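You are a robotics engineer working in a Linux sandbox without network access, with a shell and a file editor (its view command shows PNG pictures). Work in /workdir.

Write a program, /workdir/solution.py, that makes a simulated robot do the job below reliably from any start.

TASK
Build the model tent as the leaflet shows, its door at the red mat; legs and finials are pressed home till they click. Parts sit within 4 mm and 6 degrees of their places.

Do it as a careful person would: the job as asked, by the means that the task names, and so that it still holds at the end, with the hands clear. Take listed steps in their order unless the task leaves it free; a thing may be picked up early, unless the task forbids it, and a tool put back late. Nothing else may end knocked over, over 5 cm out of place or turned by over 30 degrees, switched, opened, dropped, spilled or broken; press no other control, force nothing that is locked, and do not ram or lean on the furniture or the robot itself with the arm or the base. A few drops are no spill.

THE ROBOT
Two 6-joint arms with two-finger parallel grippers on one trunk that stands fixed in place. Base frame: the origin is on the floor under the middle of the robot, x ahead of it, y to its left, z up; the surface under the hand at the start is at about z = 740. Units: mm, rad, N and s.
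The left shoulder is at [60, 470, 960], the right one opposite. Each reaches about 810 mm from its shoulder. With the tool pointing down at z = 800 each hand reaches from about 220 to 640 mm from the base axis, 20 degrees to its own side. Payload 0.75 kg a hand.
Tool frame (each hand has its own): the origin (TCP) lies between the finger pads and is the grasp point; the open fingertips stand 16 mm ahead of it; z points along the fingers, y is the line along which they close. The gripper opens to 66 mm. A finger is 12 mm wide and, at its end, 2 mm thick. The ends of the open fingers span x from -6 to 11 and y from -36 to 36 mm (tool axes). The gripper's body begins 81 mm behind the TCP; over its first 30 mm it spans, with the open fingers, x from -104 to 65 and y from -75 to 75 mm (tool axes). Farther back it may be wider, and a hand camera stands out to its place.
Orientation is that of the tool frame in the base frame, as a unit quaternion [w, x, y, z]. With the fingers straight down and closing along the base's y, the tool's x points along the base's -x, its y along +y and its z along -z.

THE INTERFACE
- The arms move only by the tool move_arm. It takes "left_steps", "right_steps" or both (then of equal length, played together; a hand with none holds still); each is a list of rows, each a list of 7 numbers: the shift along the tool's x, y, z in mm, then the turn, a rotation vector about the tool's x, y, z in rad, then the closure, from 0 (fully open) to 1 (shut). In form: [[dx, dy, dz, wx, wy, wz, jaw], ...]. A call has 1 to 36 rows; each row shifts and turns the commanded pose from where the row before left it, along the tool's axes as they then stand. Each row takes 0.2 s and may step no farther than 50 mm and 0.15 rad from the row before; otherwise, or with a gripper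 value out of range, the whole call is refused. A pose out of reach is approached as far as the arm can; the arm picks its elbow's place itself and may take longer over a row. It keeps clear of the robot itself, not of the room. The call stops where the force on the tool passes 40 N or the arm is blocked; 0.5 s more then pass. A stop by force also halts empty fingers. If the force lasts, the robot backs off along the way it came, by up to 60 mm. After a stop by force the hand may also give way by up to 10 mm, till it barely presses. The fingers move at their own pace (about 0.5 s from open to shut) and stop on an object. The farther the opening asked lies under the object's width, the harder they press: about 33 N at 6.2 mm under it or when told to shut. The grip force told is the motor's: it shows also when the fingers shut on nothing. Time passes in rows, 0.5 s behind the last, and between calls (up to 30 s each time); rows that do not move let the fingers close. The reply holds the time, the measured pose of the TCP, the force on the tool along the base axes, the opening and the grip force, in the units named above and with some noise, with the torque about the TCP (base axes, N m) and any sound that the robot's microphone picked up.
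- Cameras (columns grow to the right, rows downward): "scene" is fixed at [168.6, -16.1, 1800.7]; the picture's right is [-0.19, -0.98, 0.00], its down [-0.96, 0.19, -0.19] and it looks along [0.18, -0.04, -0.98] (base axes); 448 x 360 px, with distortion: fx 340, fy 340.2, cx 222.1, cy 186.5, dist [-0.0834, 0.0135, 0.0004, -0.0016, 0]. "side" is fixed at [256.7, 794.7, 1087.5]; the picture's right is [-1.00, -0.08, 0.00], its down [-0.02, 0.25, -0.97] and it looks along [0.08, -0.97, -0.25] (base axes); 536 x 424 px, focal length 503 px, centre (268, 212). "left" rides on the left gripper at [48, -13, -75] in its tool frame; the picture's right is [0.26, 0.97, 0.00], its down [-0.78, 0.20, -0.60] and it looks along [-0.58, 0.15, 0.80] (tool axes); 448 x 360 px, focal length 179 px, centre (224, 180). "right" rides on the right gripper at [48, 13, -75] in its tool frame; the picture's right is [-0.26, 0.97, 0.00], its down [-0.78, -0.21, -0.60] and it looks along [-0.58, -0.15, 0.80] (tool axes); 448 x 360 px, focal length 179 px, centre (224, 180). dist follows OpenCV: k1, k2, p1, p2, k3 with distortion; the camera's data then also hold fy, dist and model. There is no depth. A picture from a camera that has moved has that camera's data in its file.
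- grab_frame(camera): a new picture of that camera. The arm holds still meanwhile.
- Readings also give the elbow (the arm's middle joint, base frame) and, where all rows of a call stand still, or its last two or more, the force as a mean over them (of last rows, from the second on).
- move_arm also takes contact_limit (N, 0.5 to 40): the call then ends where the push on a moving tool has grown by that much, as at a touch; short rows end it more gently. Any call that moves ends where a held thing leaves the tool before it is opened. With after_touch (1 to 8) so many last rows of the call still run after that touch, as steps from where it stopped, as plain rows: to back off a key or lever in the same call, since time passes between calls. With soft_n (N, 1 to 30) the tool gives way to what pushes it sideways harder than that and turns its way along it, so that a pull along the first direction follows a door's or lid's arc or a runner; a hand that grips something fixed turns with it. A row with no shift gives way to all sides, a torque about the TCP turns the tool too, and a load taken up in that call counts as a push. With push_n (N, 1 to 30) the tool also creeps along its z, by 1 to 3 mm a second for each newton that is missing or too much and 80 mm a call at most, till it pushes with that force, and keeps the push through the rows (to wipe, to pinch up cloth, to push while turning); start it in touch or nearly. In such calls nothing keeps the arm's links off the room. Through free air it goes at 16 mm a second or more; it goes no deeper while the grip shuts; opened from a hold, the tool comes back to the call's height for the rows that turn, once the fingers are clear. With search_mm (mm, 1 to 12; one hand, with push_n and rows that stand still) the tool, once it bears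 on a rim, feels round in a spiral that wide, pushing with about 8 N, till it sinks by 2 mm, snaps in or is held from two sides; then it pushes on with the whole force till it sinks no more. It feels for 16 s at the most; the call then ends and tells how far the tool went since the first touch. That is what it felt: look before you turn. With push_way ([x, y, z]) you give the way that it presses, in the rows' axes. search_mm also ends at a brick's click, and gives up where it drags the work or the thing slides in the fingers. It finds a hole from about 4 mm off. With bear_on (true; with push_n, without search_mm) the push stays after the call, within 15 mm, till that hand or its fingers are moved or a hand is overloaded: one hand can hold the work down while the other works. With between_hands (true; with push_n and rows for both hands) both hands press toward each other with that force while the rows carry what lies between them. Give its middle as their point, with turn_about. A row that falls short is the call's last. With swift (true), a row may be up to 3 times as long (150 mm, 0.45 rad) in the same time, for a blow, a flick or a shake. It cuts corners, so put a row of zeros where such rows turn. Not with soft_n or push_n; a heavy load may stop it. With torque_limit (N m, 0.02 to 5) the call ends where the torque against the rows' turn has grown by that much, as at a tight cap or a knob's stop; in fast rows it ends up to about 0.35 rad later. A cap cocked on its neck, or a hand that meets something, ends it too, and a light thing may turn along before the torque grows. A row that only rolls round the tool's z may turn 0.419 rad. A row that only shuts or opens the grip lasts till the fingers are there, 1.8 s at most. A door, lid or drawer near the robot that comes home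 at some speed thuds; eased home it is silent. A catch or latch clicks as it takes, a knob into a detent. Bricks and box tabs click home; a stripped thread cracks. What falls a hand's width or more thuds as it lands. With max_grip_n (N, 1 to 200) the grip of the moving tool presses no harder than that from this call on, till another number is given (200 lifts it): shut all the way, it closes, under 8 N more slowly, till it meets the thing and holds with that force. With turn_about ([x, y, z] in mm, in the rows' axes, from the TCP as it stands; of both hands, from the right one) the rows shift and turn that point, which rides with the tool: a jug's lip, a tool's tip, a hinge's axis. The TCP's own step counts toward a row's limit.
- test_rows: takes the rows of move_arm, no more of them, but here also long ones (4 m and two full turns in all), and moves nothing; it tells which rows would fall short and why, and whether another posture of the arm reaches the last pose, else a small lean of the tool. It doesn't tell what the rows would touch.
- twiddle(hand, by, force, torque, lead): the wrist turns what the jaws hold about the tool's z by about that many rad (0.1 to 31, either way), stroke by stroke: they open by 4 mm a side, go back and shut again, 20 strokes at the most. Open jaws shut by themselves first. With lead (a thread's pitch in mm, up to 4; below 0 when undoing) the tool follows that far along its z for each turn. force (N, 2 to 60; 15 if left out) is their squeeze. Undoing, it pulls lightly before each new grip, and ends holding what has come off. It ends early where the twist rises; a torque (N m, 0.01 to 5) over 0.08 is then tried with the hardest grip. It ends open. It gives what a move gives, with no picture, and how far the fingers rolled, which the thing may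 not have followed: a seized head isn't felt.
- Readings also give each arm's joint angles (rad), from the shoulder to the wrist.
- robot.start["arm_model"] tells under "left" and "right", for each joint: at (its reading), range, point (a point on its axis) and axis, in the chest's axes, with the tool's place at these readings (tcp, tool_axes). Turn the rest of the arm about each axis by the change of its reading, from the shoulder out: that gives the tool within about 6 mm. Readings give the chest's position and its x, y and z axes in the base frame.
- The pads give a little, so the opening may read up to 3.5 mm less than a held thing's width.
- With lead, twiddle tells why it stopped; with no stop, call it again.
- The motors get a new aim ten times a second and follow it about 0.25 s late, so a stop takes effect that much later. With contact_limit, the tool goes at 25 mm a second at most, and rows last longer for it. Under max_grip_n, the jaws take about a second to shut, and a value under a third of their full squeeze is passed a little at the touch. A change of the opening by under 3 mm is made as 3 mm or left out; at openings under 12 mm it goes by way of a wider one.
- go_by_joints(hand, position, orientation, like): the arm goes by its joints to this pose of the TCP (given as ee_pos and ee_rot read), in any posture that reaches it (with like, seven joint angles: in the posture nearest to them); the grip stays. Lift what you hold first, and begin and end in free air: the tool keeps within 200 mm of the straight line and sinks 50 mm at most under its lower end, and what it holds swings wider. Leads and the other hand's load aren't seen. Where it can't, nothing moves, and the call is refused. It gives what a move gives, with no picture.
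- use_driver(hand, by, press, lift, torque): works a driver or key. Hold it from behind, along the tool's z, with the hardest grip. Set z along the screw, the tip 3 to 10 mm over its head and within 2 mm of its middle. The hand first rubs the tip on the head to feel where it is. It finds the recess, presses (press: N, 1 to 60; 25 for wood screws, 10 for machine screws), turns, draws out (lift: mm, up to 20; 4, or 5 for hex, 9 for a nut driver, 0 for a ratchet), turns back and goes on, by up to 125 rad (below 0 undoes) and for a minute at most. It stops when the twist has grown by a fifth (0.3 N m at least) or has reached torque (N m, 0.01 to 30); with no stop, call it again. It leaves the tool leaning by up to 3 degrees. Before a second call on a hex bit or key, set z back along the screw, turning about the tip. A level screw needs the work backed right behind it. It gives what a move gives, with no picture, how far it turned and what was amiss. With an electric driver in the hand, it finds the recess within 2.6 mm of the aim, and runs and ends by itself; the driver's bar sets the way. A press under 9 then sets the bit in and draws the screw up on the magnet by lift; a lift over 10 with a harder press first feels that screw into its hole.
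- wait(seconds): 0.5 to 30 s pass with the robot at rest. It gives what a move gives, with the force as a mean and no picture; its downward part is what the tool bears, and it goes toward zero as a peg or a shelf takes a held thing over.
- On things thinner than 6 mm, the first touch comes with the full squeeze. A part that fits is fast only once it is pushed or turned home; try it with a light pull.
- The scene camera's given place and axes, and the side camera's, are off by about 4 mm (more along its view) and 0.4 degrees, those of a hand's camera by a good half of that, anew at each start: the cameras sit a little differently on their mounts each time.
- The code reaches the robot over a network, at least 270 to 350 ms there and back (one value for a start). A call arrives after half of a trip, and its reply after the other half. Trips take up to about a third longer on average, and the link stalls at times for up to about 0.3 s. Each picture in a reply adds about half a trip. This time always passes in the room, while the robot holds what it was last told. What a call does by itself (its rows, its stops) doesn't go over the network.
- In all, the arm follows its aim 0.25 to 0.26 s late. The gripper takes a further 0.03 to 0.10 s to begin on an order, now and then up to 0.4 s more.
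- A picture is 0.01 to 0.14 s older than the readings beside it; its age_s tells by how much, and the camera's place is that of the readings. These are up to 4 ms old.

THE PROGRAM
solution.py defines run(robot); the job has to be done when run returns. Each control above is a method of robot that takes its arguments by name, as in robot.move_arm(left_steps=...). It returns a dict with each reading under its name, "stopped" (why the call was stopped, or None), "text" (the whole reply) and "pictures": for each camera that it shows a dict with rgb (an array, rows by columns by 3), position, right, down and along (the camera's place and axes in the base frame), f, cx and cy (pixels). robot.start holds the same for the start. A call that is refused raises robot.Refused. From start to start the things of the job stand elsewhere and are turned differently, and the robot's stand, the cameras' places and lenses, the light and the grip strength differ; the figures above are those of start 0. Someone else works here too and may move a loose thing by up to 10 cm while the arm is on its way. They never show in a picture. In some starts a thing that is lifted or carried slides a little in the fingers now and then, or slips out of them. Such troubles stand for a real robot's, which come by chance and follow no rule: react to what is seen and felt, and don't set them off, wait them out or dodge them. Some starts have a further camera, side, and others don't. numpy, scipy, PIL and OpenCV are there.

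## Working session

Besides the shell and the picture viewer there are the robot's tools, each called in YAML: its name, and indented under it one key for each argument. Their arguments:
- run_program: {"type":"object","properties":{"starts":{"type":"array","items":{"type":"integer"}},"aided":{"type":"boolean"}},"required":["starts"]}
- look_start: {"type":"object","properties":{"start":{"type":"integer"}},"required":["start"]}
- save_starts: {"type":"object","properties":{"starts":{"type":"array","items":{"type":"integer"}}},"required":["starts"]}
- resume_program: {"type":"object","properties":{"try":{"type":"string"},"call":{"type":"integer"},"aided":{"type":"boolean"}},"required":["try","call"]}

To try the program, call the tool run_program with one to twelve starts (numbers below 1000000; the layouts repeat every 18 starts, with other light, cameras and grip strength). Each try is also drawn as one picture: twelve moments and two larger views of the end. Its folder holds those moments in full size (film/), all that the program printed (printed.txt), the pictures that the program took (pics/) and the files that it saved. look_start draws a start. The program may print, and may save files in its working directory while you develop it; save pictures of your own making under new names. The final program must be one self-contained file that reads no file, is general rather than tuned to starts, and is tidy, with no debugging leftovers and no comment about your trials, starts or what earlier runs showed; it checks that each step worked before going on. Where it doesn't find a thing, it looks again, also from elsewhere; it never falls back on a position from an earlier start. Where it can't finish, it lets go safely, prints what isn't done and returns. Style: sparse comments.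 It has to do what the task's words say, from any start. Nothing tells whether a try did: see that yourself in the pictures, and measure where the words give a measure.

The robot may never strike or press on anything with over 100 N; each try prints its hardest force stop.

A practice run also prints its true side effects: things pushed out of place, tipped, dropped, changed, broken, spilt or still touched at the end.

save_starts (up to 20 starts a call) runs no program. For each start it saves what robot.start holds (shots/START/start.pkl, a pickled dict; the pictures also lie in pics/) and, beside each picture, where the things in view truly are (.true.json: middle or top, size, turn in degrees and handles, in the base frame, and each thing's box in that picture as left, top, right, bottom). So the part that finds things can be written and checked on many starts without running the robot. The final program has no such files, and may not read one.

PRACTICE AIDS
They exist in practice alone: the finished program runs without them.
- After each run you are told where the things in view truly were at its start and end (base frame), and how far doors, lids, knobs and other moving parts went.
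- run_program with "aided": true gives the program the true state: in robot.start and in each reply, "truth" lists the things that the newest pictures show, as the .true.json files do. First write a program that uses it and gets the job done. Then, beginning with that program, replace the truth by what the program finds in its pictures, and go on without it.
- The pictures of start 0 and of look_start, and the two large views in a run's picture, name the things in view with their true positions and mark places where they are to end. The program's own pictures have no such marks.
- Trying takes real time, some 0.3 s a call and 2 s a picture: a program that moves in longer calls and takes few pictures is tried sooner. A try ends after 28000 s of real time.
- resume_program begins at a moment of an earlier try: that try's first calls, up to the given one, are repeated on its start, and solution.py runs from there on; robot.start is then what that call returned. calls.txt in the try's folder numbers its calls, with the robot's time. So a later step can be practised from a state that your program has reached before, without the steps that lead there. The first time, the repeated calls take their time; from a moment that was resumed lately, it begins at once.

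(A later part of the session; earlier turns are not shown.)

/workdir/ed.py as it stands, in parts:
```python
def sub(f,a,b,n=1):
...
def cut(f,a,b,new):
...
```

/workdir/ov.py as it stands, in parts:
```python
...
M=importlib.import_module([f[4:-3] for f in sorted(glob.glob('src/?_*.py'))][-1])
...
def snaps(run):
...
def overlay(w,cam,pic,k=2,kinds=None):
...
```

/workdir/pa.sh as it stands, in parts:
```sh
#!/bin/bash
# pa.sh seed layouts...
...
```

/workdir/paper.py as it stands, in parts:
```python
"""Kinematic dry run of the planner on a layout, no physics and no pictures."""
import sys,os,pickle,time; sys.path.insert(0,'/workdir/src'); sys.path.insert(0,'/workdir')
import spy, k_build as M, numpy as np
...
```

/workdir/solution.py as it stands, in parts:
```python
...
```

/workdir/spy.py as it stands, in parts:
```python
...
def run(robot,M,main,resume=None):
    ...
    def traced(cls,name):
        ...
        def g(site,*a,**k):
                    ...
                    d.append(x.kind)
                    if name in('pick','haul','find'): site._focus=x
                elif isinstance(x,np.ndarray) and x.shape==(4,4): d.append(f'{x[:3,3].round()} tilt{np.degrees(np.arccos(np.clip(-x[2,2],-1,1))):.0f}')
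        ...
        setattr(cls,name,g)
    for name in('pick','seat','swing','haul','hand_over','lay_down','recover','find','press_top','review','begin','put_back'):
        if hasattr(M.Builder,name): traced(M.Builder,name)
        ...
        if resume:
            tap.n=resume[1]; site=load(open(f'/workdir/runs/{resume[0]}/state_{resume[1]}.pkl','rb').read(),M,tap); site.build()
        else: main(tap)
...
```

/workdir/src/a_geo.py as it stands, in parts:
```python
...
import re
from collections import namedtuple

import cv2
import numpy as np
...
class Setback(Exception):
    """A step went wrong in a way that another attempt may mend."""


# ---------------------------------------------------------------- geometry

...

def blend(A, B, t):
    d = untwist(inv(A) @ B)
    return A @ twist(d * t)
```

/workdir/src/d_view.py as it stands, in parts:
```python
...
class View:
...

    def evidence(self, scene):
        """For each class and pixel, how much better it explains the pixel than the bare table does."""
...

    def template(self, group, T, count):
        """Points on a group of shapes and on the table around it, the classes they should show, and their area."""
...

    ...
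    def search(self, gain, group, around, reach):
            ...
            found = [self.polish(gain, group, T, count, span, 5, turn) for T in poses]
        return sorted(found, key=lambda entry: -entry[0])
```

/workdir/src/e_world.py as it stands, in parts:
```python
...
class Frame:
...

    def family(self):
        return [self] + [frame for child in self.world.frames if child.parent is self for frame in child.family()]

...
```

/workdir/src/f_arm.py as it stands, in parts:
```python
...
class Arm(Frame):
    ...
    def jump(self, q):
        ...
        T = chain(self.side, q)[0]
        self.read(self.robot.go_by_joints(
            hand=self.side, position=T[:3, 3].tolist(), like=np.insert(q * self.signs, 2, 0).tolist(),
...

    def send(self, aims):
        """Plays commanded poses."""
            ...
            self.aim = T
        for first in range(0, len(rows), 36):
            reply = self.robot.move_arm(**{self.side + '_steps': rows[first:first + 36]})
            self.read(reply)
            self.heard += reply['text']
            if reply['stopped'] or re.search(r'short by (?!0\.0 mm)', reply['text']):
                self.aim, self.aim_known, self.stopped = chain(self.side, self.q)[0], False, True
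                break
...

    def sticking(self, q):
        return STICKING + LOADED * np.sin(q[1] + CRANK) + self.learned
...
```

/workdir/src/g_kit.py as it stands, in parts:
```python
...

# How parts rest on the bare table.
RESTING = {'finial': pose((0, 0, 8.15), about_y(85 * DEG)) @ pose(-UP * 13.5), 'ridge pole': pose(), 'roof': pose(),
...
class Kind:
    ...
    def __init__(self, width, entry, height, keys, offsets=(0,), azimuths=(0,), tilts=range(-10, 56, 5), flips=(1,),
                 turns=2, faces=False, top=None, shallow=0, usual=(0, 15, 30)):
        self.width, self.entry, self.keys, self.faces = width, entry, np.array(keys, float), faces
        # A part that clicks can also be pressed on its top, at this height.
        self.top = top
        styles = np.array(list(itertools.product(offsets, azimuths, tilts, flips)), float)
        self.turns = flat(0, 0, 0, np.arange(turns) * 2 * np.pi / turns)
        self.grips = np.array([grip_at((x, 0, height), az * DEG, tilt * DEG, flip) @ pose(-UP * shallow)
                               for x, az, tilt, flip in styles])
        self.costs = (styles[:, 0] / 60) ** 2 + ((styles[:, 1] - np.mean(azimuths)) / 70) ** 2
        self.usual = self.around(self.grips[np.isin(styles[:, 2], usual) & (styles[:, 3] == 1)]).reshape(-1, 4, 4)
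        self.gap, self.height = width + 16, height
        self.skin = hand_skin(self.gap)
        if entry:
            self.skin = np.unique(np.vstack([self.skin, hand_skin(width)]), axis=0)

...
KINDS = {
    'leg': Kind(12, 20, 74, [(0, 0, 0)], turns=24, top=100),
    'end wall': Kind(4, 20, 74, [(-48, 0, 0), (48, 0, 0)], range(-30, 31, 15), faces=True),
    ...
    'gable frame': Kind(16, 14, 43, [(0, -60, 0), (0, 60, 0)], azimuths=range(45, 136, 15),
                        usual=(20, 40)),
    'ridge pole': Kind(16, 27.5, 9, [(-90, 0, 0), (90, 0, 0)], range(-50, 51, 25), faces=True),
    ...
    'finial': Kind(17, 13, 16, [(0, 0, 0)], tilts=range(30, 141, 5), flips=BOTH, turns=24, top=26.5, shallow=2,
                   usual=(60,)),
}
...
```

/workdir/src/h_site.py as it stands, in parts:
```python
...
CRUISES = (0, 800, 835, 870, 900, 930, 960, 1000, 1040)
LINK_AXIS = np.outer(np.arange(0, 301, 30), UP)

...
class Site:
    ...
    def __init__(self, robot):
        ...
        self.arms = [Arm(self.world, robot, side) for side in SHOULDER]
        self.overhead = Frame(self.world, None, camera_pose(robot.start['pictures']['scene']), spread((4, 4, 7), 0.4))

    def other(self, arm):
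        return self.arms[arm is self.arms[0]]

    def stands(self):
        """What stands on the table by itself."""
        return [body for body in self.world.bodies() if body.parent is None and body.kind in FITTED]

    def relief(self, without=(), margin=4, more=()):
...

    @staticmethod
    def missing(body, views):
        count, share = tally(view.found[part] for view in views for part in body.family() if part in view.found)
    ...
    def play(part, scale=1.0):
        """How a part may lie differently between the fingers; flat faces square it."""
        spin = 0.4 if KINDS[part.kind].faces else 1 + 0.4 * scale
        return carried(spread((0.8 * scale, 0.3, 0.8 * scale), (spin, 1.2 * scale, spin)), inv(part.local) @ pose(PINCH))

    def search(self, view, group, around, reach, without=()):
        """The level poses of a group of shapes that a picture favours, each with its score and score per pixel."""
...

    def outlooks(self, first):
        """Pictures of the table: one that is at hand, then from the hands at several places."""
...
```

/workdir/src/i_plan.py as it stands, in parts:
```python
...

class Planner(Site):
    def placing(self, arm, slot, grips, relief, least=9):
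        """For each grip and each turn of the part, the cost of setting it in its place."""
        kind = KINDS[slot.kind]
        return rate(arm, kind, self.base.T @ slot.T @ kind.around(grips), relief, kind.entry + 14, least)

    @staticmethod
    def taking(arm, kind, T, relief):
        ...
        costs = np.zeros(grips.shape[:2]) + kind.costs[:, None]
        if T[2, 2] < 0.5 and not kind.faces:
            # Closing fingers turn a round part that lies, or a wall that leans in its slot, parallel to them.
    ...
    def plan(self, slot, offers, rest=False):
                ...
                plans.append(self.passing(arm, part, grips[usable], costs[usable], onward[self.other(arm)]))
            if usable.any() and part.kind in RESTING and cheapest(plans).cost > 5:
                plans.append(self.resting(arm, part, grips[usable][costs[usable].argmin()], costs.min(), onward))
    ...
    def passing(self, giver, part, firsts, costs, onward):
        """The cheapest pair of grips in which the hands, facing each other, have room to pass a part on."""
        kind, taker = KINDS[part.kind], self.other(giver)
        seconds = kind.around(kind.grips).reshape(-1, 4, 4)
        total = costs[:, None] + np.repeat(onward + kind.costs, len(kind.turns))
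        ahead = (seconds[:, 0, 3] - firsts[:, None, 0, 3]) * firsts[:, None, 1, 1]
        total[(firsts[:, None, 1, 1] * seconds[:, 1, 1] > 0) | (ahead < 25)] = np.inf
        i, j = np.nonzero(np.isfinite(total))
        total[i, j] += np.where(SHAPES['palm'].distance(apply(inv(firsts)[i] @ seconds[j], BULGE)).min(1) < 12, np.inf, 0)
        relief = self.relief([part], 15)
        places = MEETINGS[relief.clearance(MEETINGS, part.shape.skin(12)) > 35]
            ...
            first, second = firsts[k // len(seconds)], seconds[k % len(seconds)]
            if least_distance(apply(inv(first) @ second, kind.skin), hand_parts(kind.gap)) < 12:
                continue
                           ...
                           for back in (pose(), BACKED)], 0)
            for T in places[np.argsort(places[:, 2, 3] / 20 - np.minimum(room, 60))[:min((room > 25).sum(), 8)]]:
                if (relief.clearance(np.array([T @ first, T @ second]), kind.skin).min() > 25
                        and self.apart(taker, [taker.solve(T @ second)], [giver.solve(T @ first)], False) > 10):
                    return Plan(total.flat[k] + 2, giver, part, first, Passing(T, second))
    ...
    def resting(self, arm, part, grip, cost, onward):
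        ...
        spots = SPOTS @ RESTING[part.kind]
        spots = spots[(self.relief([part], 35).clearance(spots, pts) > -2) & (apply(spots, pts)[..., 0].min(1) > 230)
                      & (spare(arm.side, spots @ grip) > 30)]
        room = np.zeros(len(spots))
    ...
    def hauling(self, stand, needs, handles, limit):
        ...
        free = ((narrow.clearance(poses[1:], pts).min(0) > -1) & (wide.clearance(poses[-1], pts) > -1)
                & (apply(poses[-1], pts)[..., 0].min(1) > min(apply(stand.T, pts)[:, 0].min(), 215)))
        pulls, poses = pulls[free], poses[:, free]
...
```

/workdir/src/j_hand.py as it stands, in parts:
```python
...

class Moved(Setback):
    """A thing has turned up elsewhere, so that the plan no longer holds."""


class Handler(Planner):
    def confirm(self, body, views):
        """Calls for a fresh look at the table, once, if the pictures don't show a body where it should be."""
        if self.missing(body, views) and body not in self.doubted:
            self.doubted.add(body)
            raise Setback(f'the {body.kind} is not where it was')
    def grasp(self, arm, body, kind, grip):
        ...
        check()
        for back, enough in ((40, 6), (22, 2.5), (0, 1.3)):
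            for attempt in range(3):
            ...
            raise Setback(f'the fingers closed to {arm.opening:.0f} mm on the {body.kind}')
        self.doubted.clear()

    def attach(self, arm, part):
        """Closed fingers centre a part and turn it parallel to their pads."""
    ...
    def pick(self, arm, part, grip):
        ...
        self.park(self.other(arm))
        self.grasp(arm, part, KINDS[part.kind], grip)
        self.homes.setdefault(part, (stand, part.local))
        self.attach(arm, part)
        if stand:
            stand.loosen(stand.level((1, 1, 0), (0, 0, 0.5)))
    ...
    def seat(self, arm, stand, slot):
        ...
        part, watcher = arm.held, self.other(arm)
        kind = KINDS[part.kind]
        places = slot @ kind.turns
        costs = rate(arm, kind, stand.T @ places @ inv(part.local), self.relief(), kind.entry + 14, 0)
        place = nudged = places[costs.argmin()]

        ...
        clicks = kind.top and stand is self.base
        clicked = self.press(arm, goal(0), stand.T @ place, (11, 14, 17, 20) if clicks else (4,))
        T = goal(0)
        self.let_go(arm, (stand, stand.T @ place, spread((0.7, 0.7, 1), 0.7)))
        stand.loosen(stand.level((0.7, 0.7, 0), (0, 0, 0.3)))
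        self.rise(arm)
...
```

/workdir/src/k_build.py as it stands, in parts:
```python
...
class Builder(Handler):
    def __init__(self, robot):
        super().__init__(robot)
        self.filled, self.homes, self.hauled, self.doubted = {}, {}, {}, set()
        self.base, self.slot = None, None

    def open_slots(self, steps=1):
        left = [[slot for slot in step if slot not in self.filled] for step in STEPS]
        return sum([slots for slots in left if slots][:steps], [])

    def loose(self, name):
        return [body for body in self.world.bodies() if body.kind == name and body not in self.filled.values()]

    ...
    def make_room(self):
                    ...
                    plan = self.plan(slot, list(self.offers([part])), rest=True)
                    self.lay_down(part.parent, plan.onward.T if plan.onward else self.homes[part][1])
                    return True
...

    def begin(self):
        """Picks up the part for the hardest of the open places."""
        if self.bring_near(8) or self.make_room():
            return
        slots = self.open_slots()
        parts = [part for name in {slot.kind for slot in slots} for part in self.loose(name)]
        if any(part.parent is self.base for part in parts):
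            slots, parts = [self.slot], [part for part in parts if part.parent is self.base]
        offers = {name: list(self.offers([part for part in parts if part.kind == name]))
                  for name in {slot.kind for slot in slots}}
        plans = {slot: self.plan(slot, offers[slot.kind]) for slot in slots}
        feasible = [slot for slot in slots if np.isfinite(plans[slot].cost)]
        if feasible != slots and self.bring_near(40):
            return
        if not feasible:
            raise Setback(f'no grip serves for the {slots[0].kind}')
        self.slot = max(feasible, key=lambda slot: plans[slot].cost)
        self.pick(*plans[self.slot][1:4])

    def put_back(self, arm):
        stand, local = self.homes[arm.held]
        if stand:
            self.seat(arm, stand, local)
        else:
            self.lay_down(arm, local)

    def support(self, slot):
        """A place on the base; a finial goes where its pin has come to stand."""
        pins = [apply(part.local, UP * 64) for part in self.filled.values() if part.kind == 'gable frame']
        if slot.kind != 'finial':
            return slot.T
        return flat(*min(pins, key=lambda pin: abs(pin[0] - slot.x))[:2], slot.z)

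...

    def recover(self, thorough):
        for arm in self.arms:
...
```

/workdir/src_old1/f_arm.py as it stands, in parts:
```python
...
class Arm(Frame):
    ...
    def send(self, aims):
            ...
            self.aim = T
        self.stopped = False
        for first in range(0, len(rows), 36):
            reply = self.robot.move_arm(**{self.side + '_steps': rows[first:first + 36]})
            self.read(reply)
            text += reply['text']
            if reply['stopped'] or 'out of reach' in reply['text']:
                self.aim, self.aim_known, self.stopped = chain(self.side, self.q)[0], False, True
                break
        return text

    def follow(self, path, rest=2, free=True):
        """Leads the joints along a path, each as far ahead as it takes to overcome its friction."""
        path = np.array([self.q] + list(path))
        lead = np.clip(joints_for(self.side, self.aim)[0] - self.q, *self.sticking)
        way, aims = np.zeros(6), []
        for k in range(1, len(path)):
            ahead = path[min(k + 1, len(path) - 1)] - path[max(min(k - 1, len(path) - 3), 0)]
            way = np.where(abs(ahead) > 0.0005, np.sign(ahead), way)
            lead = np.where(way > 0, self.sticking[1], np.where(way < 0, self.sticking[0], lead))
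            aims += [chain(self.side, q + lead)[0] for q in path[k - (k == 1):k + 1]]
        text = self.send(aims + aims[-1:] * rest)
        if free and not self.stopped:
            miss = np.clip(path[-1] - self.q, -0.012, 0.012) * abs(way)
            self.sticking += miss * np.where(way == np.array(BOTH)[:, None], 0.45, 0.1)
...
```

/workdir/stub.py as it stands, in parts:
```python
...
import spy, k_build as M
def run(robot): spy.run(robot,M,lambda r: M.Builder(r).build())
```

```bash
cd /workdir; cp -r src /tmp/src_018; cat > /tmp/e1.py <<'E'
import sys; sys.path.insert(0,'/workdir')
from ed import *
# ---- world
sub('src/e_world.py','''    def family(self):
''','''    def lose(self):
        """Puts a body out of sight, on the floor below where it was last known."""
        self.reset(None, pose(apply(self.T, self.shape.middle) * [1, 1, 0]), spread(0, 0))

    @property
    def lost(self):
        return self.T[2, 3] < TABLE / 2

    def family(self):
''')
# ---- evidence over things
cut('src/d_view.py','    def evidence(self, scene):','    def template(','''    def evidence(self, scene, over=False):
        """For each class and pixel, how much better it explains the bare table, or also what is known to stand there."""
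        p, table = self.chances(0), CLASSES.index('table')
        u = np.stack(np.meshgrid(*(np.arange(0.5, n, 2) for n in self.size)), -1)
        material = self.cast(scene, u.reshape(-1, 2))[1].reshape(u.shape[:2]).astype(np.uint8)
        material = cv2.resize(material, tuple(self.size), interpolation=cv2.INTER_NEAREST)
        bare = (material == MAT['table']).astype(np.uint8)
        usable = 1 - np.isin(material, [MAT['unknown'], MAT['finger'], MAT['robot']]).astype(np.uint8) if over else bare
        expected = np.stack([cv2.dilate((CLASS_OF[material] == k) * usable, np.ones((5, 5))) for k in range(len(p))])
        explained = (p * expected).sum(0)
        gain = np.log((p + 0.1) / (0.2 + 0.6 * explained)) - 0.3 * expected
        gain[table] = np.log((explained + 0.1) / (0.2 + 0.6 * explained)) - 0.3
        gain[CLASSES.index('metal')] = np.maximum(gain[CLASSES.index('metal')], 0)
        plain = cv2.erode(bare * (self.chances(1)[table] > 0.6), np.ones((7, 7)))
        top = usable - bare
        if plain.any():
            cv2.fillConvexPoly(top, cv2.convexHull(cv2.findNonZero(plain)), 1)
        hidden = 1 - cv2.erode(usable, np.ones((3, 3))) * cv2.dilate(top, np.ones((5, 5)))
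        hidden[[0, -1]] = hidden[:, [0, -1]] = 1
        gain[0], gain[:, hidden > 0] = 0, 0
        return gain

''')
# ---- arm
sub('src/a_geo.py','''# ---------------------------------------------------------------- geometry''','''class Moved(Setback):
    """A thing has turned up elsewhere, so that the plan no longer holds."""


class Slipped(Setback):
    """A part has left the fingers."""


# ---------------------------------------------------------------- geometry''')
cut('src/j_hand.py','class Moved(','class Handler','')
cut('src/a_geo.py','\n\ndef blend',None,'')
cut('src/f_arm.py','        self.read(self.robot.go_by_joints(','    def send(','''        self.stopped = False
        try:
            reply = self.robot.go_by_joints(
                hand=self.side, position=T[:3, 3].tolist(), like=np.insert(q * self.signs, 2, 0).tolist(),
                orientation=np.roll(Rotation.from_matrix(T[:3, :3]).as_quat(), 1).tolist())
        except self.robot.Refused:
            return
        self.aim, self.aim_known, self.learned = T, True, self.learned / 2
        self.heed(reply)

    def heed(self, reply):
        """Takes in the reply to a move, and notices a stop or a part that either hand has lost."""
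        self.read(reply)
        self.heard += reply['text']
        if reply['stopped'] or re.search(r'short by (?!0\\.0 mm)', reply['text']):
            self.aim, self.aim_known, self.stopped = chain(self.side, self.q)[0], False, True
        for arm in self.world.arms.values():
            if arm.held and reply[f'{arm.side}_opening'] < 1.3:
                part, arm.held = arm.held, None
                part.lose()
                raise Slipped(f'the {part.kind} has left the fingers')

''')
cut('src/f_arm.py','        for first in range(0, len(rows), 36):','    def sticking','''        for first in range(0, len(rows), 36):
            self.heed(self.robot.move_arm(**{self.side + '_steps': rows[first:first + 36]}))
            if self.stopped:
                break

''')
# ---- kit
cut('src/g_kit.py','# How parts rest on','WALLS =','''ON_SIDE = pose(R=about_y(90 * DEG))
# How parts are laid on the bare table, and how else they may come to lie when they fall.
RESTING = {'finial': pose(UP * 8.15, about_y(85 * DEG)) @ pose(-UP * 13.5), 'ridge pole': pose(), 'roof': pose(),
           'gable frame': pose(), 'leg': pose((-50, 0, 6)) @ ON_SIDE}
FLAT_WALL = pose((-41, 0, 2)) @ ON_SIDE @ flat(0, 0, 0, np.pi / 2)
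FALLEN = {'finial': pose(), 'ridge pole': pose((0, 6, 8), rot(EAST * np.pi / 2)), 'gable frame': pose((-30, 0, 8.7)) @ ON_SIDE,
          'end wall': FLAT_WALL, 'door wall': FLAT_WALL, 'window wall': FLAT_WALL}
''')
sub('src/g_kit.py','turns=2, faces=False, top=None, shallow=0, usual=(0, 15, 30)):','turns=2, faces=False, top=None, shallow=0, usual=(0, 15, 30), wobble=0.4, lying=None):')
cut('src/g_kit.py','        # A part that clicks','        self.usual =','''        # A part that clicks can also be pressed on its top, at this height.
        self.top, self.wobble = top, wobble
        styles = np.array(box(offsets, (height,), azimuths, tilts, flips), float)
        self.costs = (styles[:, 0] / 60) ** 2 + ((styles[:, 2] - np.mean(azimuths)) / 70) ** 2
        # A part that has fallen over is taken at this height along it.
        if lying:
            more = box((0,), (lying,), (0,), range(45, 106, 10), BOTH)
            styles, self.costs = np.vstack([styles, more]), np.r_[self.costs, np.full(len(more), 2)]
        self.turns = flat(0, 0, 0, np.arange(turns) * 2 * np.pi / turns)
        self.grips = np.array([grip_at((x, 0, z), az * DEG, tilt * DEG, flip) @ pose(-UP * shallow)
                               for x, z, az, tilt, flip in styles])
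''')
sub('src/g_kit.py','np.isin(styles[:, 2], usual) & (styles[:, 3] == 1)','np.isin(styles[:, 3], usual) & (styles[:, 4] == 1)')
sub('src/g_kit.py',"turns=24, top=100)","turns=24, top=100, wobble=1.4, lying=74)")
sub('src/g_kit.py',"                        usual=(20, 40)),","                        usual=(20, 40), wobble=1.4, lying=50),")
sub('src/g_kit.py',"                   usual=(60,)),","                   usual=(60,), wobble=4),")
# ---- site
sub('src/h_site.py',"body.parent is None and body.kind in FITTED]","body.parent is None and body.kind in FITTED and not body.lost]")
sub('src/h_site.py',"spin = 0.4 if KINDS[part.kind].faces else 1 + 0.4 * scale\n        return carried(spread((0.8 * scale, 0.3, 0.8 * scale), (spin, 1.2 * scale, spin)), inv(part.local) @ pose(PINCH))",
"kind = KINDS[part.kind]\n        spin = kind.wobble * (1 if kind.faces else np.sqrt(scale))\n        cov = spread((0.8 * scale, 0.3, 0.8 * scale), (spin, max(1.2 * scale, spin), spin))\n        return carried(cov, inv(part.local) @ pose(PINCH))")
cut('src/h_site.py','    def search(self','    @staticmethod\n    def on_table','''    def evidence(self, view, without=(), over=False):
        view.T = view.camera.T
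        return view.evidence(self.world.scene(view.camera, without), over)

    def track(self, body, view, reach=130):
        """Looks for a thing on the table around its known place, and tells whether the picture shows it."""
        family, old = body.family(), flat(*apply(body.T, body.shape.middle)[:2], TABLE)
        group, gain = [(part.shape, inv(old) @ part.T) for part in family], self.evidence(view, family)
        found = [entry for entry in view.search(gain, group, old[:2, 3], reach) if body.kind in KINDS or entry[1][0, 0] > 0]
        score, _, share = view.polish(gain, group, old, 1500, 1.5, 3, 1)
        guesses = [self.on_table(body, T @ group[0][1], 3) for _, T, _ in found]
        if self.world.weigh([view], body, guesses):
            return True
        if body not in view.found and found and found[0][0] > 1.15 * score + 10:
            body.reset(*guesses[0])
            return True
        count, edges = tally(view.found[part] for part in family if part in view.found)
        return share > 0.05 or (count > 10 and edges > PRESENT)

''')
sub('src/d_view.py',"        return sorted(found, key=lambda entry: -entry[0])","        return sorted((entry for entry in found if entry[2] > 0.05), key=lambda entry: -entry[0])")
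cut('src/h_site.py','    def outlooks(','    @staticmethod\n    def outline_of','''    def settled(self, part, T, eye):
        """A guess that a part, which the eye sees as if at T on the table, lies as low as it can on other things."""
        middle, relief, pts = apply(T, part.shape.middle), self.relief([part], 0), part.shape.skin(6)
        poses = TILTS @ shifted(T, -middle)
        for height in range(0, 200, 2):
            raised = shifted(poses, middle + (eye - middle) * height / (eye - middle)[2])
            clear = relief.clearance(raised, pts)
            if clear.max() > -1:
                break
        return None, raised[clear.argmax()], part.level(4, (6, 6, 3), raised[clear.argmax()])

    def outlooks(self, near=None):
        """Pictures of the table from the hands at several places, beginning with one over a point."""
        posts = [(arm, np.array([x, y if arm.side == 'left' else -y, z])) for x, y, z in LOOKOUTS for arm in self.arms]
        if near is not None:
            arm = self.arms[int(near[1] < 0)]
            inward = (SHOULDER[arm.side] - near) * [1, 1, 0]
            posts.sort(key=lambda post: norm((post[1] - near)[:2]))
            posts.insert(0, (arm, np.r_[near[:2], 990] + inward / norm(inward) * max(norm(inward) - 520, 40)))
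        for arm, point in posts:
            self.park(self.other(arm))
            self.swing(arm, grip_at(point, bearing(point - SHOULDER[arm.side]), -10 * DEG))
            yield self.look(arm)[0]

    def survey(self, first):
        """Finds what is still missing of the kit, in the overhead picture or else from the hands."""
        for entry in list(self.unseen):
            kind, content = entry
            resting = RESTING.get(kind, pose())
            group = [(SHAPES[kind], resting)] + [(SHAPES[name], local) for name, local in content]
            for view in itertools.chain([first], () if kind == 'leaflet' else self.outlooks()):
                found = view.search(self.evidence(view), group, (440, 0), 600)
                if found:
                    body = Frame(self.world, None, pose(), spread(0, 0), kind)
                    body.reset(*self.on_table(body, found[0][1] @ resting, 6 if view is first else 12))
                    for name, local in content:
                        Frame(self.world, body, local, spread((0.4, 0.4, 0.1), 0.4), name)
                    self.front = min(self.front, apply(body.T, body.shape.hull)[:, 0].min())
                    self.unseen.remove(entry)
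                    break
        self.world.observe(first)

    def review(self):
        """Parks the hands and checks where everything stands."""
        for arm in self.arms:
            self.park(arm)
        first, = self.look()
        for stand in self.stands():
            if stand not in self.fallen and not self.track(stand, first) and stand.family()[-1].kind in KINDS:
                if not any(self.track(stand, view, 400) for view in self.outlooks(stand.T[:3, 3])) and stand.kind in KINDS:
                    stand.lose()
        if self.unseen:
            self.survey(first)

    def retrieve(self, part, places):
        """Looks for a lost part in some places on the stands, and for how it may lie about."""
        near = part.T[:3, 3]
        for k, view in enumerate(self.outlooks(near)):
            gain = self.evidence(view, over=True)
            guesses = [(stand, stand.T @ local, spread(1.5, 2)) for stand, local in places]
            for lying in (poses[part.kind] for poses in (RESTING, FALLEN) if part.kind in poses):
                for _, T, _ in view.search(gain, [(part.shape, lying)], near[:2], 700 if k else 250):
                    guesses += [self.on_table(part, T @ lying, 3), self.settled(part, T @ lying, view.T[:3, 3])]
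            if self.world.weigh([view], part, guesses):
                self.fallen.add(part)
                return True
        return False

''')
sub('src/h_site.py',"LINK_AXIS =","TILTS = np.array([pose(R=rot([a, b, 0])) for a, b in box(*[np.arange(-48, 49, 6) * DEG] * 2)])\nLINK_AXIS =")
sub('src/h_site.py',"spread((4, 4, 7), 0.4))\n","spread((4, 4, 7), 0.4))\n        # The table is known to reach as near as the nearest thing on it.\n        self.front, self.unseen, self.fallen = np.inf, list(STOCK), set()\n")
# ---- plan
sub('src/i_plan.py',"(apply(spots, pts)[..., 0].min(1) > 230)\n","self.on_top(apply(spots, pts), 10)\n")
sub('src/i_plan.py',"(apply(poses[-1], pts)[..., 0].min(1) > min(apply(stand.T, pts)[:, 0].min(), 215)))","self.on_top(apply(poses[-1], pts), -5))")
sub('src/i_plan.py',"class Planner(Site):\n","""class Planner(Site):
    def on_top(self, pts, margin):
        \"\"\"Whether sets of points keep that far from where the table may end.\"\"\"
        return ((pts[..., 0] > max(self.front + margin, 215)) & (pts[..., 1] < 450)).all(-1)

""")
sub('src/i_plan.py',"if T[2, 2] < 0.5 and not kind.faces:","if T[2, 2] < 0.5 and len(kind.turns) > 2:")
sub('src/i_plan.py',"            if usable.any() and part.kind in RESTING and cheapest(plans).cost > 5:","            lays = part.kind in RESTING and (part.kind != 'leg' or part in self.fallen)\n            if usable.any() and lays and cheapest(plans).cost > 5:")
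sub('src/i_plan.py',"        kind, taker = KINDS[part.kind], self.other(giver)\n","        kind, taker, slack = KINDS[part.kind], self.other(giver), 4 * (giver.held is part)\n")
sub('src/i_plan.py',"(ahead < 25)]","(ahead < 25 - slack)]")
sub('src/i_plan.py',"        total[i, j] += np.where(SHAPES['palm'].distance(apply(inv(firsts)[i] @ seconds[j], BULGE)).min(1) < 12, np.inf, 0)\n","        bulges = SHAPES['palm'].distance(apply(inv(firsts)[i] @ seconds[j], BULGE)).min(1)\n        total[i, j] += np.where(bulges < 12 - slack, np.inf, 0)\n")
sub('src/i_plan.py',"hand_parts(kind.gap)) < 12:","hand_parts(kind.gap)) < 12 - slack:")
sub('src/i_plan.py',"min((room > 25).sum(), 8)","min((room > 25 - 2 * slack).sum(), 8)")
sub('src/i_plan.py',"kind.skin).min() > 25\n","kind.skin).min() > 25 - slack\n")
sub('src/i_plan.py',"False) > 10):","False) > 10 - slack):")
# ---- hand
cut('src/j_hand.py',"        for back, enough in","        self.doubted.clear()\n\n    def attach",'''        for back, enough in ((40, 6), (22, 2.5), (0, 1.4)):
            for attempt in range(3):
                miss = apply(inv(goal(back)) @ arm.T, PINCH) - PINCH
                if norm(miss * [0.7, 1, 0.5]) < enough * (1 + 0.4 * (attempt == 2)):
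                    break
                if attempt and not back:
                    arm.line(goal(12))
                arm.line(goal(back))
                if arm.stopped:
                    arm.shunned.append(planned)
                    raise Setback('the hand met something')
                if attempt == 0:
                    check()
        arm.open_to(0)
        if not max(kind.width - 3.2, 1.3) < arm.opening < kind.width + 2:
            arm.shunned.append(planned)
            complaint = f'the fingers closed to {arm.opening:.0f} mm on the {body.kind}'
            if arm.opening < 1.3 and body.kind in KINDS and not in_air:
                body.lose()
            arm.open_to(arm.opening + 16)
            raise Setback(complaint)
''')
sub('src/j_hand.py',"        self.grasp(arm, part, KINDS[part.kind], grip)\n        self.homes.setdefault(part, (stand, part.local))\n","        self.homes.setdefault(part, (stand, part.local))\n        self.grasp(arm, part, KINDS[part.kind], grip)\n")
sub('src/j_hand.py','''        clicked = self.press(arm, goal(0), stand.T @ place, (11, 14, 17, 20) if clicks else (4,))
        T = goal(0)
        self.let_go(arm, (stand, stand.T @ place, spread((0.7, 0.7, 1), 0.7)))
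''','''        T, seated = goal(0), (stand, stand.T @ place, spread((0.7, 0.7, 1), 0.7))
        try:
            self.press(arm, T, stand.T @ place, (11, 14, 17, 20) if clicks else (4,))
            self.let_go(arm, seated)
        except Slipped:
            if not self.clicked():
                raise
            part.reset(*seated)
        clicked = self.clicked()
''')
# ---- build
sub('src/k_build.py',"if body.kind == name and body not in self.filled.values()]","\n                if body.kind == name and body not in self.filled.values() and not body.lost]")
sub('src/k_build.py',"self.world.bodies() \n","self.world.bodies()\n")
cut('src/k_build.py','    def begin(self):','    def put_back','''    def begin(self):
        """Picks up a part that has gone astray, or else the one for the hardest of the open places."""
        slots = [slot for slot in self.open_slots() if self.loose(slot.kind)]
        if not slots or not self.base:
            raise Setback('a part is not in sight')
        parts = [part for name in {slot.kind for slot in slots} for part in self.loose(name)]
        strays = [part for part in parts if part.parent is self.base or (part in self.fallen and not part.parent)]
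        if strays:
            parts, slots = strays[:1], [slot for slot in slots if slot.kind == strays[0].kind]
        elif self.bring_near(8) or self.make_room():
            return
        offers = {name: list(self.offers([part for part in parts if part.kind == name]))
                  for name in {slot.kind for slot in slots}}
        plans = {slot: self.plan(slot, offers[slot.kind]) for slot in slots}
        feasible = [slot for slot in slots if np.isfinite(plans[slot].cost)]
        if (not feasible if strays else feasible != slots) and self.bring_near(40):
            return
        if not feasible:
            raise Setback(f'no grip serves for the {slots[0].kind}')
        self.slot = (min if strays else max)(feasible, key=lambda slot: plans[slot].cost)
        self.pick(*plans[self.slot][1:4])

''')
cut('src/k_build.py','    def recover(',None,'''    def free_hands(self):
        """Lifts the hands out of whatever they are among, and opens those that are shut on nothing."""
        for arm in self.arms:
            if arm.jaw > 0.99 and not arm.held and arm.opening > 1.3:
                arm.open_to(arm.opening + 16)
            if self.relief(margin=8).clearance(arm.T, self.outline_of(arm)) < 6:
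                self.rise(arm)
            if arm.jaw > 0.99 and not arm.held:
                arm.open_to(WIDE_OPEN)

    def recover(self, setback):
        self.free_hands()
        if not isinstance(setback, (Moved, Slipped)):
            self.review()
        for part in self.world.bodies():
            if part.lost:
                places = [(self.base, slot.T) for slot in self.open_slots() if slot.kind == part.kind]
                places += [self.homes[part]] if self.homes.get(part, [None])[0] else []
                if not self.retrieve(part, places):
                    raise Setback(f'the {part.kind} is nowhere to be seen')

    def prepare(self):
        for arm in self.arms:
            arm.jump(arm.solve(PARKED[arm.side]))
        self.survey(*self.look())
        for arm in self.arms:
            self.world.fit(self.look(arm)[0], arm.fingers)

    def leave(self):
        """Puts back what a hand still holds, and draws both hands clear."""
        self.free_hands()
        for arm in self.arms:
            if arm.held:
                self.put_back(arm)
        for arm in self.arms:
            self.park(arm)

    def persist(self, action, done, patience):
        """Repeats an action till it is done, recovering from setbacks as long as the patience lasts."""
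        setback = None
        while patience > 0 and (setback or not done()):
            try:
                setback = self.recover(setback) if setback else action()
            except Setback as trouble:
                print('Setback:', trouble)
                setback = trouble
                patience -= 0.3 if isinstance(trouble, Moved) else 3 if 'nowhere' in str(trouble) else 1

    def build(self):
        if not self.world.bodies()[4:]:
            self.prepare()
        self.persist(self.advance, lambda: not self.open_slots(), 14)
        self.leave()
''')
sub('src/k_build.py',"        self.base, self.slot = None, None\n","""        self.slot = None

    @property
    def base(self):
        return next((body for body in self.world.bodies() if body.kind == 'base'), None)
""")
E
python /tmp/e1.py; cat paper.py | head -80
```

```text
"""Kinematic dry run of the planner on a layout, no physics and no pictures."""
import sys,os,pickle,time; sys.path.insert(0,'/workdir/src'); sys.path.insert(0,'/workdir')
import spy, k_build as M, numpy as np
from k_build import *
from feas import layout
i=int(sys.argv[1]); st=pickle.load(open(f'/workdir/shots/{i}/start.pkl','rb'))
class Fake:
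    fake=1; Refused=ValueError
    def __init__(s): s.start=st
    def reply(s,side):
        a=s.b.world.arms[side]; q=s.q; T,_,(_,f)=chain(side,q)
        return {side+'_joint angles':np.insert(q*a.signs,2,0),side+'_ee_pos':T[:3,3],side+'_elbow':f[:3,3],side+'_contact_force':np.zeros(3),side+'_torque':np.zeros(3),side+'_opening':max(66*(1-a.jaw),s.width if a.jaw>.99 else 0),'stopped':None,'text':s.text}
    def go_by_joints(s,hand,like,**k): s.q=np.delete(like,2)*s.b.world.arms[hand].signs; s.text=''; return s.reply(hand)
    def move_arm(s,**k):
        side=list(k)[0][:-6]; a=s.b.world.arms[side]; s.q=getattr(a,'want',a.q); s.text='snap' if s.snap else ''; return s.reply(side)
r=Fake(); r.width=0; r.snap=0; worst=[]
fo=Arm.follow
def follow(a,path,free=True):
    a.want=path[-1]; b=r.b
    if len(path)>2:
        pts=b.outline_of(a); rel=b.relief(margin=0); P=np.array([chain(a.side,q)[0] for q in path]); c=rel.clearance(P,hand_skin(a.opening)).min(); ap=b.apart(a,path,load=False); sp=spare(a.side,P).min()
        if (c<-1 or ap<8 or sp<-1) and not r.hauling: M.say('  RISK clear %.0f apart %.0f spare %.0f'%(c,ap,sp)); open('risk.pkl','wb').write(spy.dump((b,a,P),None,M)); worst.append(1)
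    fo(a,path,False)
Arm.follow=follow
pu=Arm.push
def push(a,*k): r.snap=1; pu(a,*k); r.snap=0
Arm.push=push
gr=Handler.grasp
def grasp(b,arm,body,kind,grip): r.width=kind.width-1; gr(b,arm,body,kind,grip); r.hauling=body.parent is None and body.kind not in KINDS
Handler.grasp=grasp; r.hauling=0
class V: found={}; camera=Frame(World(),None,pose(),np.eye(6))
def look(b,*a): r.hauling=0; return [V()]
Site.look=look; Site.track=lambda *a:True; World.weigh=lambda *a:False
def survey(b):
    for arm in b.arms: arm.jump(arm.solve(PARKED[arm.side]))
    sc=layout(i)
    for k,T in sorted(sc,key=lambda x:'holder' not in x[0]):
        par=[h for h in b.world.bodies() if 'holder' in h.kind and h.kind.split()[0] in k.split()]
        if k=='finial': T=flat(*apply(T,UP*13.5)[:2],740,FIN.pop())@RESTING[k]
        f=Frame(b.world,None,T,np.eye(6),k)
        if par and 'holder' not in k: f.reset(par[0],T,np.eye(6))
    Frame(b.world,None,flat(720,0,740),np.eye(6),'leaflet') if 0 else None
FIN=list(np.random.default_rng(i+int(sys.argv[2]) if len(sys.argv)>2 else i).uniform(0,6.28,2))
Site.survey=survey
def main(t): r.b=M.Builder(t); r.b.build(); open('end.pkl','wb').write(spy.dump(r.b,None,M)); print(i,'left',len(r.b.open_slots(9)),'risks',len(worst),end=' ')
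os.makedirs(f'/tmp/paper{i}',exist_ok=True); os.chdir(f'/tmp/paper{i}'); spy.run(r,M,main)
```

```bash
cd /workdir; cat > /tmp/e2.py <<'E'
import sys; sys.path.insert(0,'/workdir')
from ed import *
cut('src/k_build.py','    def recover(',None,'''    def recover(self, setback):
        self.free_hands()
        if not isinstance(setback, (Moved, Slipped)):
            self.review()
        for part in self.world.bodies():
            if part.lost:
                places = [(self.base, slot.T) for slot in self.open_slots() if slot.kind == part.kind]
                self.retrieve(part, places + self.homes.get(part, []))

    def prepare(self):
        for arm in self.arms:
            arm.jump(arm.solve(PARKED[arm.side]))
        self.survey(*self.look())
        for arm in self.arms:
            self.world.fit(self.look(arm)[0], arm.fingers)

    def build(self):
        action, patience = self.prepare, 14
        while self.open_slots() and patience > 0:
            try:
                action()
                action = self.advance
            except Setback as setback:
                print('Setback:', setback)
                action, patience = partial(self.recover, setback), patience - setback.weight

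    def leave(self):
        """Puts down what a hand still holds, and draws both hands clear."""
        for _ in range(3):
            try:
                self.free_hands()
                for arm in self.arms:
                    if arm.held:
                        self.put_back(arm)
                for arm in self.arms:
                    self.park(arm)
                return
            except Setback as setback:
                print('Setback:', setback)


def run(robot):
    builder = Builder(robot)
    try:
        builder.build()
    except (ArithmeticError, LookupError, ValueError, robot.Refused) as error:
        print('Cannot go on:', error)
    builder.leave()
    left = builder.open_slots(len(STEPS))
    print('Not in place: ' + ', '.join(slot.kind for slot in left) if left else 'The tent is built.')
''')
sub('src/a_geo.py','from collections import namedtuple\n','from collections import namedtuple\nfrom functools import partial\n')
sub('src/a_geo.py','may mend."""\n','may mend."""\n    weight = 1\n')
sub('src/a_geo.py','no longer holds."""\n','no longer holds."""\n    weight = 0.3\n')
sub('src/a_geo.py','class Slipped(','class Stuck(Setback):\n    """Nothing can be done with the table as it is known."""\n    weight = 4\n\n\nclass Slipped(')
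sub('src/k_build.py',"raise Setback('a part is not in sight')","raise Stuck('a part is not in sight')")
sub('src/k_build.py',"raise Setback(f'no grip serves","raise Stuck(f'no grip serves")
cut('src/k_build.py','    def put_back(','    def support(','''    def put_back(self, arm):
        """Sets the held part down where it was taken from, or else as it hangs on a free spot."""
        part = arm.held
        kind, (stand, local) = KINDS[part.kind], self.origins[part]
        places = stand.T @ local @ kind.turns if stand else local[None]
        if np.isfinite(rate(arm, kind, places @ inv(part.local), self.relief(), 35, 0)).any():
            return self.seat(arm, stand, local) if stand else self.lay_down(arm, local)
        pts = part.shape.skin(12)
        spots = SPOTS @ shifted(part.T, -np.r_[part.T[:2, 3], apply(part.T, pts)[:, 2].min()])
        spots = spots[(self.relief(margin=20).clearance(spots, pts) > -2) & self.on_top(apply(spots, pts), 10)]
        self.lay_down(arm, spots[rate(arm, kind, spots @ inv(part.local), self.relief(), 35).argmin()])

''')
sub('src/k_build.py',"self.homes[part][1])","self.origins[part][1])")
sub('src/k_build.py',"self.filled, self.homes, self.hauled, self.doubted = {}, {}, {}, set()\n        self.slot = None","self.filled, self.homes, self.origins, self.hauled = {}, {}, {}, {}\n        self.doubted, self.slot = set(), None")
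sub('src/j_hand.py',"        self.homes.setdefault(part, (stand, part.local))\n","        self.homes.setdefault(part, [(stand, part.local)] if stand else [])\n")
sub('src/j_hand.py',"        self.grasp(arm, part, KINDS[part.kind], grip)\n","        self.grasp(arm, part, KINDS[part.kind], grip)\n        self.origins[part] = stand, part.local\n")
sub('src/h_site.py',"                self.fallen.add(part)\n                return True\n        return False\n","                return self.fallen.add(part)\n")
sub('spy.py',"M,tap); site.build()","M,tap); site.prepare=lambda: None; site.build(); site.leave()")
sub('spy.py',"'begin','put_back')","'begin','put_back','retrieve','leave')")
sub('spy.py',"if name in('pick','haul','find')","if name in('pick','haul','retrieve')")
sub('paper.py',"side+'_torque':np.zeros(3),","'left_opening':9,'right_opening':9,")
cut('paper.py','def survey(b):','    sc=layout','def survey(b,first):\n')
sub('paper.py',"    Frame(b.world,None,flat(720","    b.unseen=[]; b.front=min(apply(x.T,x.shape.hull)[:,0].min() for x in b.stands())\n    Frame(b.world,None,flat(720")
sub('paper.py',"Site.look=look;","World.fit=lambda *a:{}; Site.look=look;")
sub('paper.py',"r.b.build();","r.b.build(); r.b.leave();")
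E
python /tmp/e2.py
cat > merge.py <<'E'
"""Joins src/?_*.py into one file."""
import glob,re,sys
parts=[re.sub(r'^from [a-k]_\w+ import \*\n','',open(f).read()).strip('\n') for f in sorted(glob.glob('/workdir/src/?_*.py'))]
open(sys.argv[1] if sys.argv[1:] else '/workdir/solution.py','w').write('\n\n\n'.join(parts)+'\n')
E
python merge.py /tmp/sol.py; python -m pyflakes /tmp/sol.py 2>&1 | head; wc /tmp/sol.py; time ./pa.sh 0 0 1 2 3 4 5 6 7 8 9 10 11 12 13 14 15 16 17
```

```text
python3.13: No module named pyflakes
 1982 12161 98350 /tmp/sol.py
calls 4  cpu 1 KeyError: 'right_torque';
calls 4  cpu 1 KeyError: 'right_torque';
calls 4  cpu 2 HAUL base left [-40. 20.] turn -15;KeyError: 'left_torque';
calls 4  cpu 1 HAUL base left [-30. 60.] turn 0;KeyError: 'left_torque';
calls 4  cpu 2 HAUL base right [-50. 40.] turn -45;KeyError: 'right_torque';
calls 4  cpu 1 KeyError: 'right_torque';
calls 4  cpu 1 HAUL base left [-80. 40.] turn -30;KeyError: 'left_torque';
calls 4  cpu 1 KeyError: 'left_torque';
calls 4  cpu 1 HAUL base left [-80. 40.] turn -75;KeyError: 'left_torque';
calls 4  cpu 1 KeyError: 'right_torque';
calls 3  cpu 1 KeyError: 'left_torque';
calls 4  cpu 1 KeyError: 'right_torque';
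calls 3  cpu 1 KeyError: 'right_torque';
calls 4  cpu 1 KeyError: 'left_torque';
calls 4  cpu 1 KeyError: 'right_torque';
calls 4  cpu 1 KeyError: 'right_torque';
calls 4  cpu 1 HAUL base left [-40. 20.] turn 0;KeyError: 'left_torque';
calls 4  cpu 2 HAUL base left [-70. 60.] turn 90;KeyError: 'left_torque';
real	0m43.045s
user	1m19.354s
sys	0m4.269s
```

```bash
cd /workdir; sed -i "s/'left_opening':9,/side+'_torque':0,'left_opening':9,/" paper.py; time ./pa.sh 0 0 1 2 3 4 5 6 7 8 9 10 11 12 13 14 15 16 17
```

```text
0 left 0 risks 0 calls 279  cpu 17 LAY_DOWN right [ 353. -348. 747.] tilt95;
1 left 0 risks 0 calls 287  cpu 19 HAND_OVER right [380. -90. 800.];
2 left 0 risks 0 calls 302  cpu 18 HAUL base left [-40. 20.] turn -15;HAND_OVER right [380. -90. 800.];
3 left 0 risks 0 calls 301  cpu 15 HAUL base left [-30. 60.] turn 0;HAND_OVER right [440. 0. 850.];
4 left 0 risks 0 calls 304  cpu 20 HAUL base right [-50. 40.] turn -45;HAND_OVER right [260. 90. 800.];
5 left 0 risks 0 calls 288  cpu 16 HAND_OVER left [440. 90. 850.];
6 left 0 risks 0 calls 302  cpu 17 HAUL base left [-80. 40.] turn -30;HAND_OVER right [260. -90. 850.];HAND_OVER right [380. -90. 850.];
7 left 0 risks 0 calls 285  cpu 19 HAND_OVER right [260. 90. 850.];
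8 left 0 risks 0 calls 293  cpu 17 HAUL base left [-80. 40.] turn -75;HAND_OVER right [380. 0. 900.];
9 left 0 risks 0 calls 286  cpu 17 HAND_OVER right [380. -90. 800.];
10 left 0 risks 0 calls 283  cpu 18 HAND_OVER right [440. 0. 850.];
11 left 0 risks 0 calls 305  cpu 22 HAUL base left [-40. 40.] turn 0;HAUL wall holder right [-20. 0.] turn -15;HAND_OVER right [260. 90. 850.];
12 left 0 risks 0 calls 283  cpu 18 HAND_OVER left [440. 90. 850.];
13 left 0 risks 0 calls 288  cpu 20 HAND_OVER right [260. 90. 800.];
14 left 0 risks 0 calls 276  cpu 19 
15 left 0 risks 0 calls 273  cpu 19 
16 left 0 risks 0 calls 306  cpu 19 HAUL base left [-40. 20.] turn 0;HAND_OVER right [440. 0. 850.];HAND_OVER right [380. 0. 900.];
17 left 0 risks 0 calls 355  cpu 22 HAUL base left [-70. 60.] turn 90;HAND_OVER right [260. 90. 800.];HAND_OVER right [440. 0. 900.];HAND_OVER right [260. -90. 900.];LAY_DOWN right [360. -93. 747.] tilt95;LAY_DOWN right [372. -87. 747.] tilt95;
real	3m25.489s
user	6m31.195s
sys	0m5.210s
```

```bash
cd /workdir; sort -n -k1 /tmp/mem.txt | head -3; tail -3 /tmp/mem.txt; df -h /workdir | tail -1; du -sh runs; ps aux | head -20 | cut -c1-150
```

```text
357
357
358
502
521
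508
/dev/vda        252G  4.4G   77G   6% /
2.7G	runs
USER       PID %CPU %MEM    VSZ   RSS TTY      STAT START   TIME COMMAND
root         1  0.3  0.3  66128 13652 ?        S<Ll Dec24   0:57 /process_api --firecracker-init --addr 0.0.0.0:2024 --max-ws-buffer-size 32768 --bloc
root         2  0.0  0.0      0     0 ?        S    Dec24   0:00 [kthreadd]
root         3  0.0  0.0      0     0 ?        S    Dec24   0:00 [pool_workqueue_release]
root         4  0.0  0.0      0     0 ?        I<   Dec24   0:00 [kworker/R-rcu_gp]
root         5  0.0  0.0      0     0 ?        I<   Dec24   0:00 [kworker/R-sync_wq]
root         6  0.0  0.0      0     0 ?        I<   Dec24   0:00 [kworker/R-kvfree_rcu_reclaim]
root         7  0.0  0.0      0     0 ?        I<   Dec24   0:00 [kworker/R-slub_flushwq]
root         8  0.0  0.0      0     0 ?        I<   Dec24   0:00 [kworker/R-netns]
root        10  0.0  0.0      0     0 ?        I<   Dec24   0:00 [kworker/0:0H-kblockd]
root        13  0.0  0.0      0     0 ?        I<   Dec24   0:00 [kworker/R-mm_percpu_wq]
root        14  0.0  0.0      0     0 ?        S    Dec24   0:00 [ksoftirqd/0]
root        15  0.0  0.0      0     0 ?        I    Dec24   0:02 [rcu_preempt]
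root        16  0.0  0.0      0     0 ?        S    Dec24   0:00 [rcu_exp_par_gp_kthread_worker/0]
root        17  0.0  0.0      0     0 ?        S    Dec24   0:00 [rcu_exp_gp_kthread_worker]
root        18  0.0  0.0      0     0 ?        S    Dec24   0:00 [migration/0]
root        19  0.0  0.0      0     0 ?        I<   Dec24   0:00 [kworker/R-vmap_drain]
root        20  0.0  0.0      0     0 ?        I<   Dec24   0:00 [kworker/R-vmap_drain_helpers]
root        21  0.0  0.0      0     0 ?        S    Dec24   0:00 [cpuhp/0]
root        22  0.0  0.0      0     0 ?        S    Dec24   0:00 [cpuhp/1]
```

```bash
cd /workdir; cat > t_ret.py <<'E'
import sys,pickle,time; sys.path.insert(0,'src')
import ov,spy,numpy as np
from ov import M
from tl import *
run,n,kind=sys.argv[1],int(sys.argv[2]),sys.argv[3].replace('_',' ')
for k,before,after,pics,truth in ov.snaps(run):
    if k==n: break
w,cam=spy.load(before,M); s=M.Builder.__new__(M.Builder); s.world=w; s.arms=list(w.arms.values()); s.fallen=set()
P=[b for b in w.bodies() if b.kind==kind]; part=next((b for b in P if b.lost or b.parent in s.arms),P[0])
for a in s.arms: a.held=None
if not part.lost: part.lose()
v=M.View(pics[0],cam); w.observe(v); s.outlooks=lambda near:[v]
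t=time.time(); s.retrieve(part,[]); print(time.time()-t,part.lost,M.apply(part.T,part.shape.middle),v.found.get(part),[(t['centre'],t['tilt'],t['yaw']) for t in truth if spy.NM.get(t['name'],t['name'])==kind])
save(ov.overlay(w,cam,pics[0]),'a')
E
python t_ret.py 018_start39 446 roof; python t_ret.py 018_start39 448 roof; cp stub.py solution.py; sed -i 's/M.Builder(r).build()/M.run(r)/' solution.py stub.py; cat solution.py; (nohup sh -c 'while true; do free -m | awk "/Mem/{print \$7}"; sleep 20; done' > /tmp/mem.txt 2>&1 &) ; pgrep -fa "free -m" | head
```

```text
3.5669260025024414 False [556.2 329.1 779.1] (461, np.float64(0.7680614369294917)) [([551.0, 334.0, 778.0], 0, 81.0)]
3.4586074352264404 False [556.2 328.8 779. ] (159, np.float64(0.7789015376594095)) [([551.0, 334.0, 778.0], 0, 81.0)]
import sys; sys.path.insert(0,'/workdir')
import spy, k_build as M
def run(robot): spy.run(robot,M,lambda r: M.run(r))
7561 sh -c while true; do free -m | awk "/Mem/{print \$7}"; sleep 20; done
7564 free -m
```

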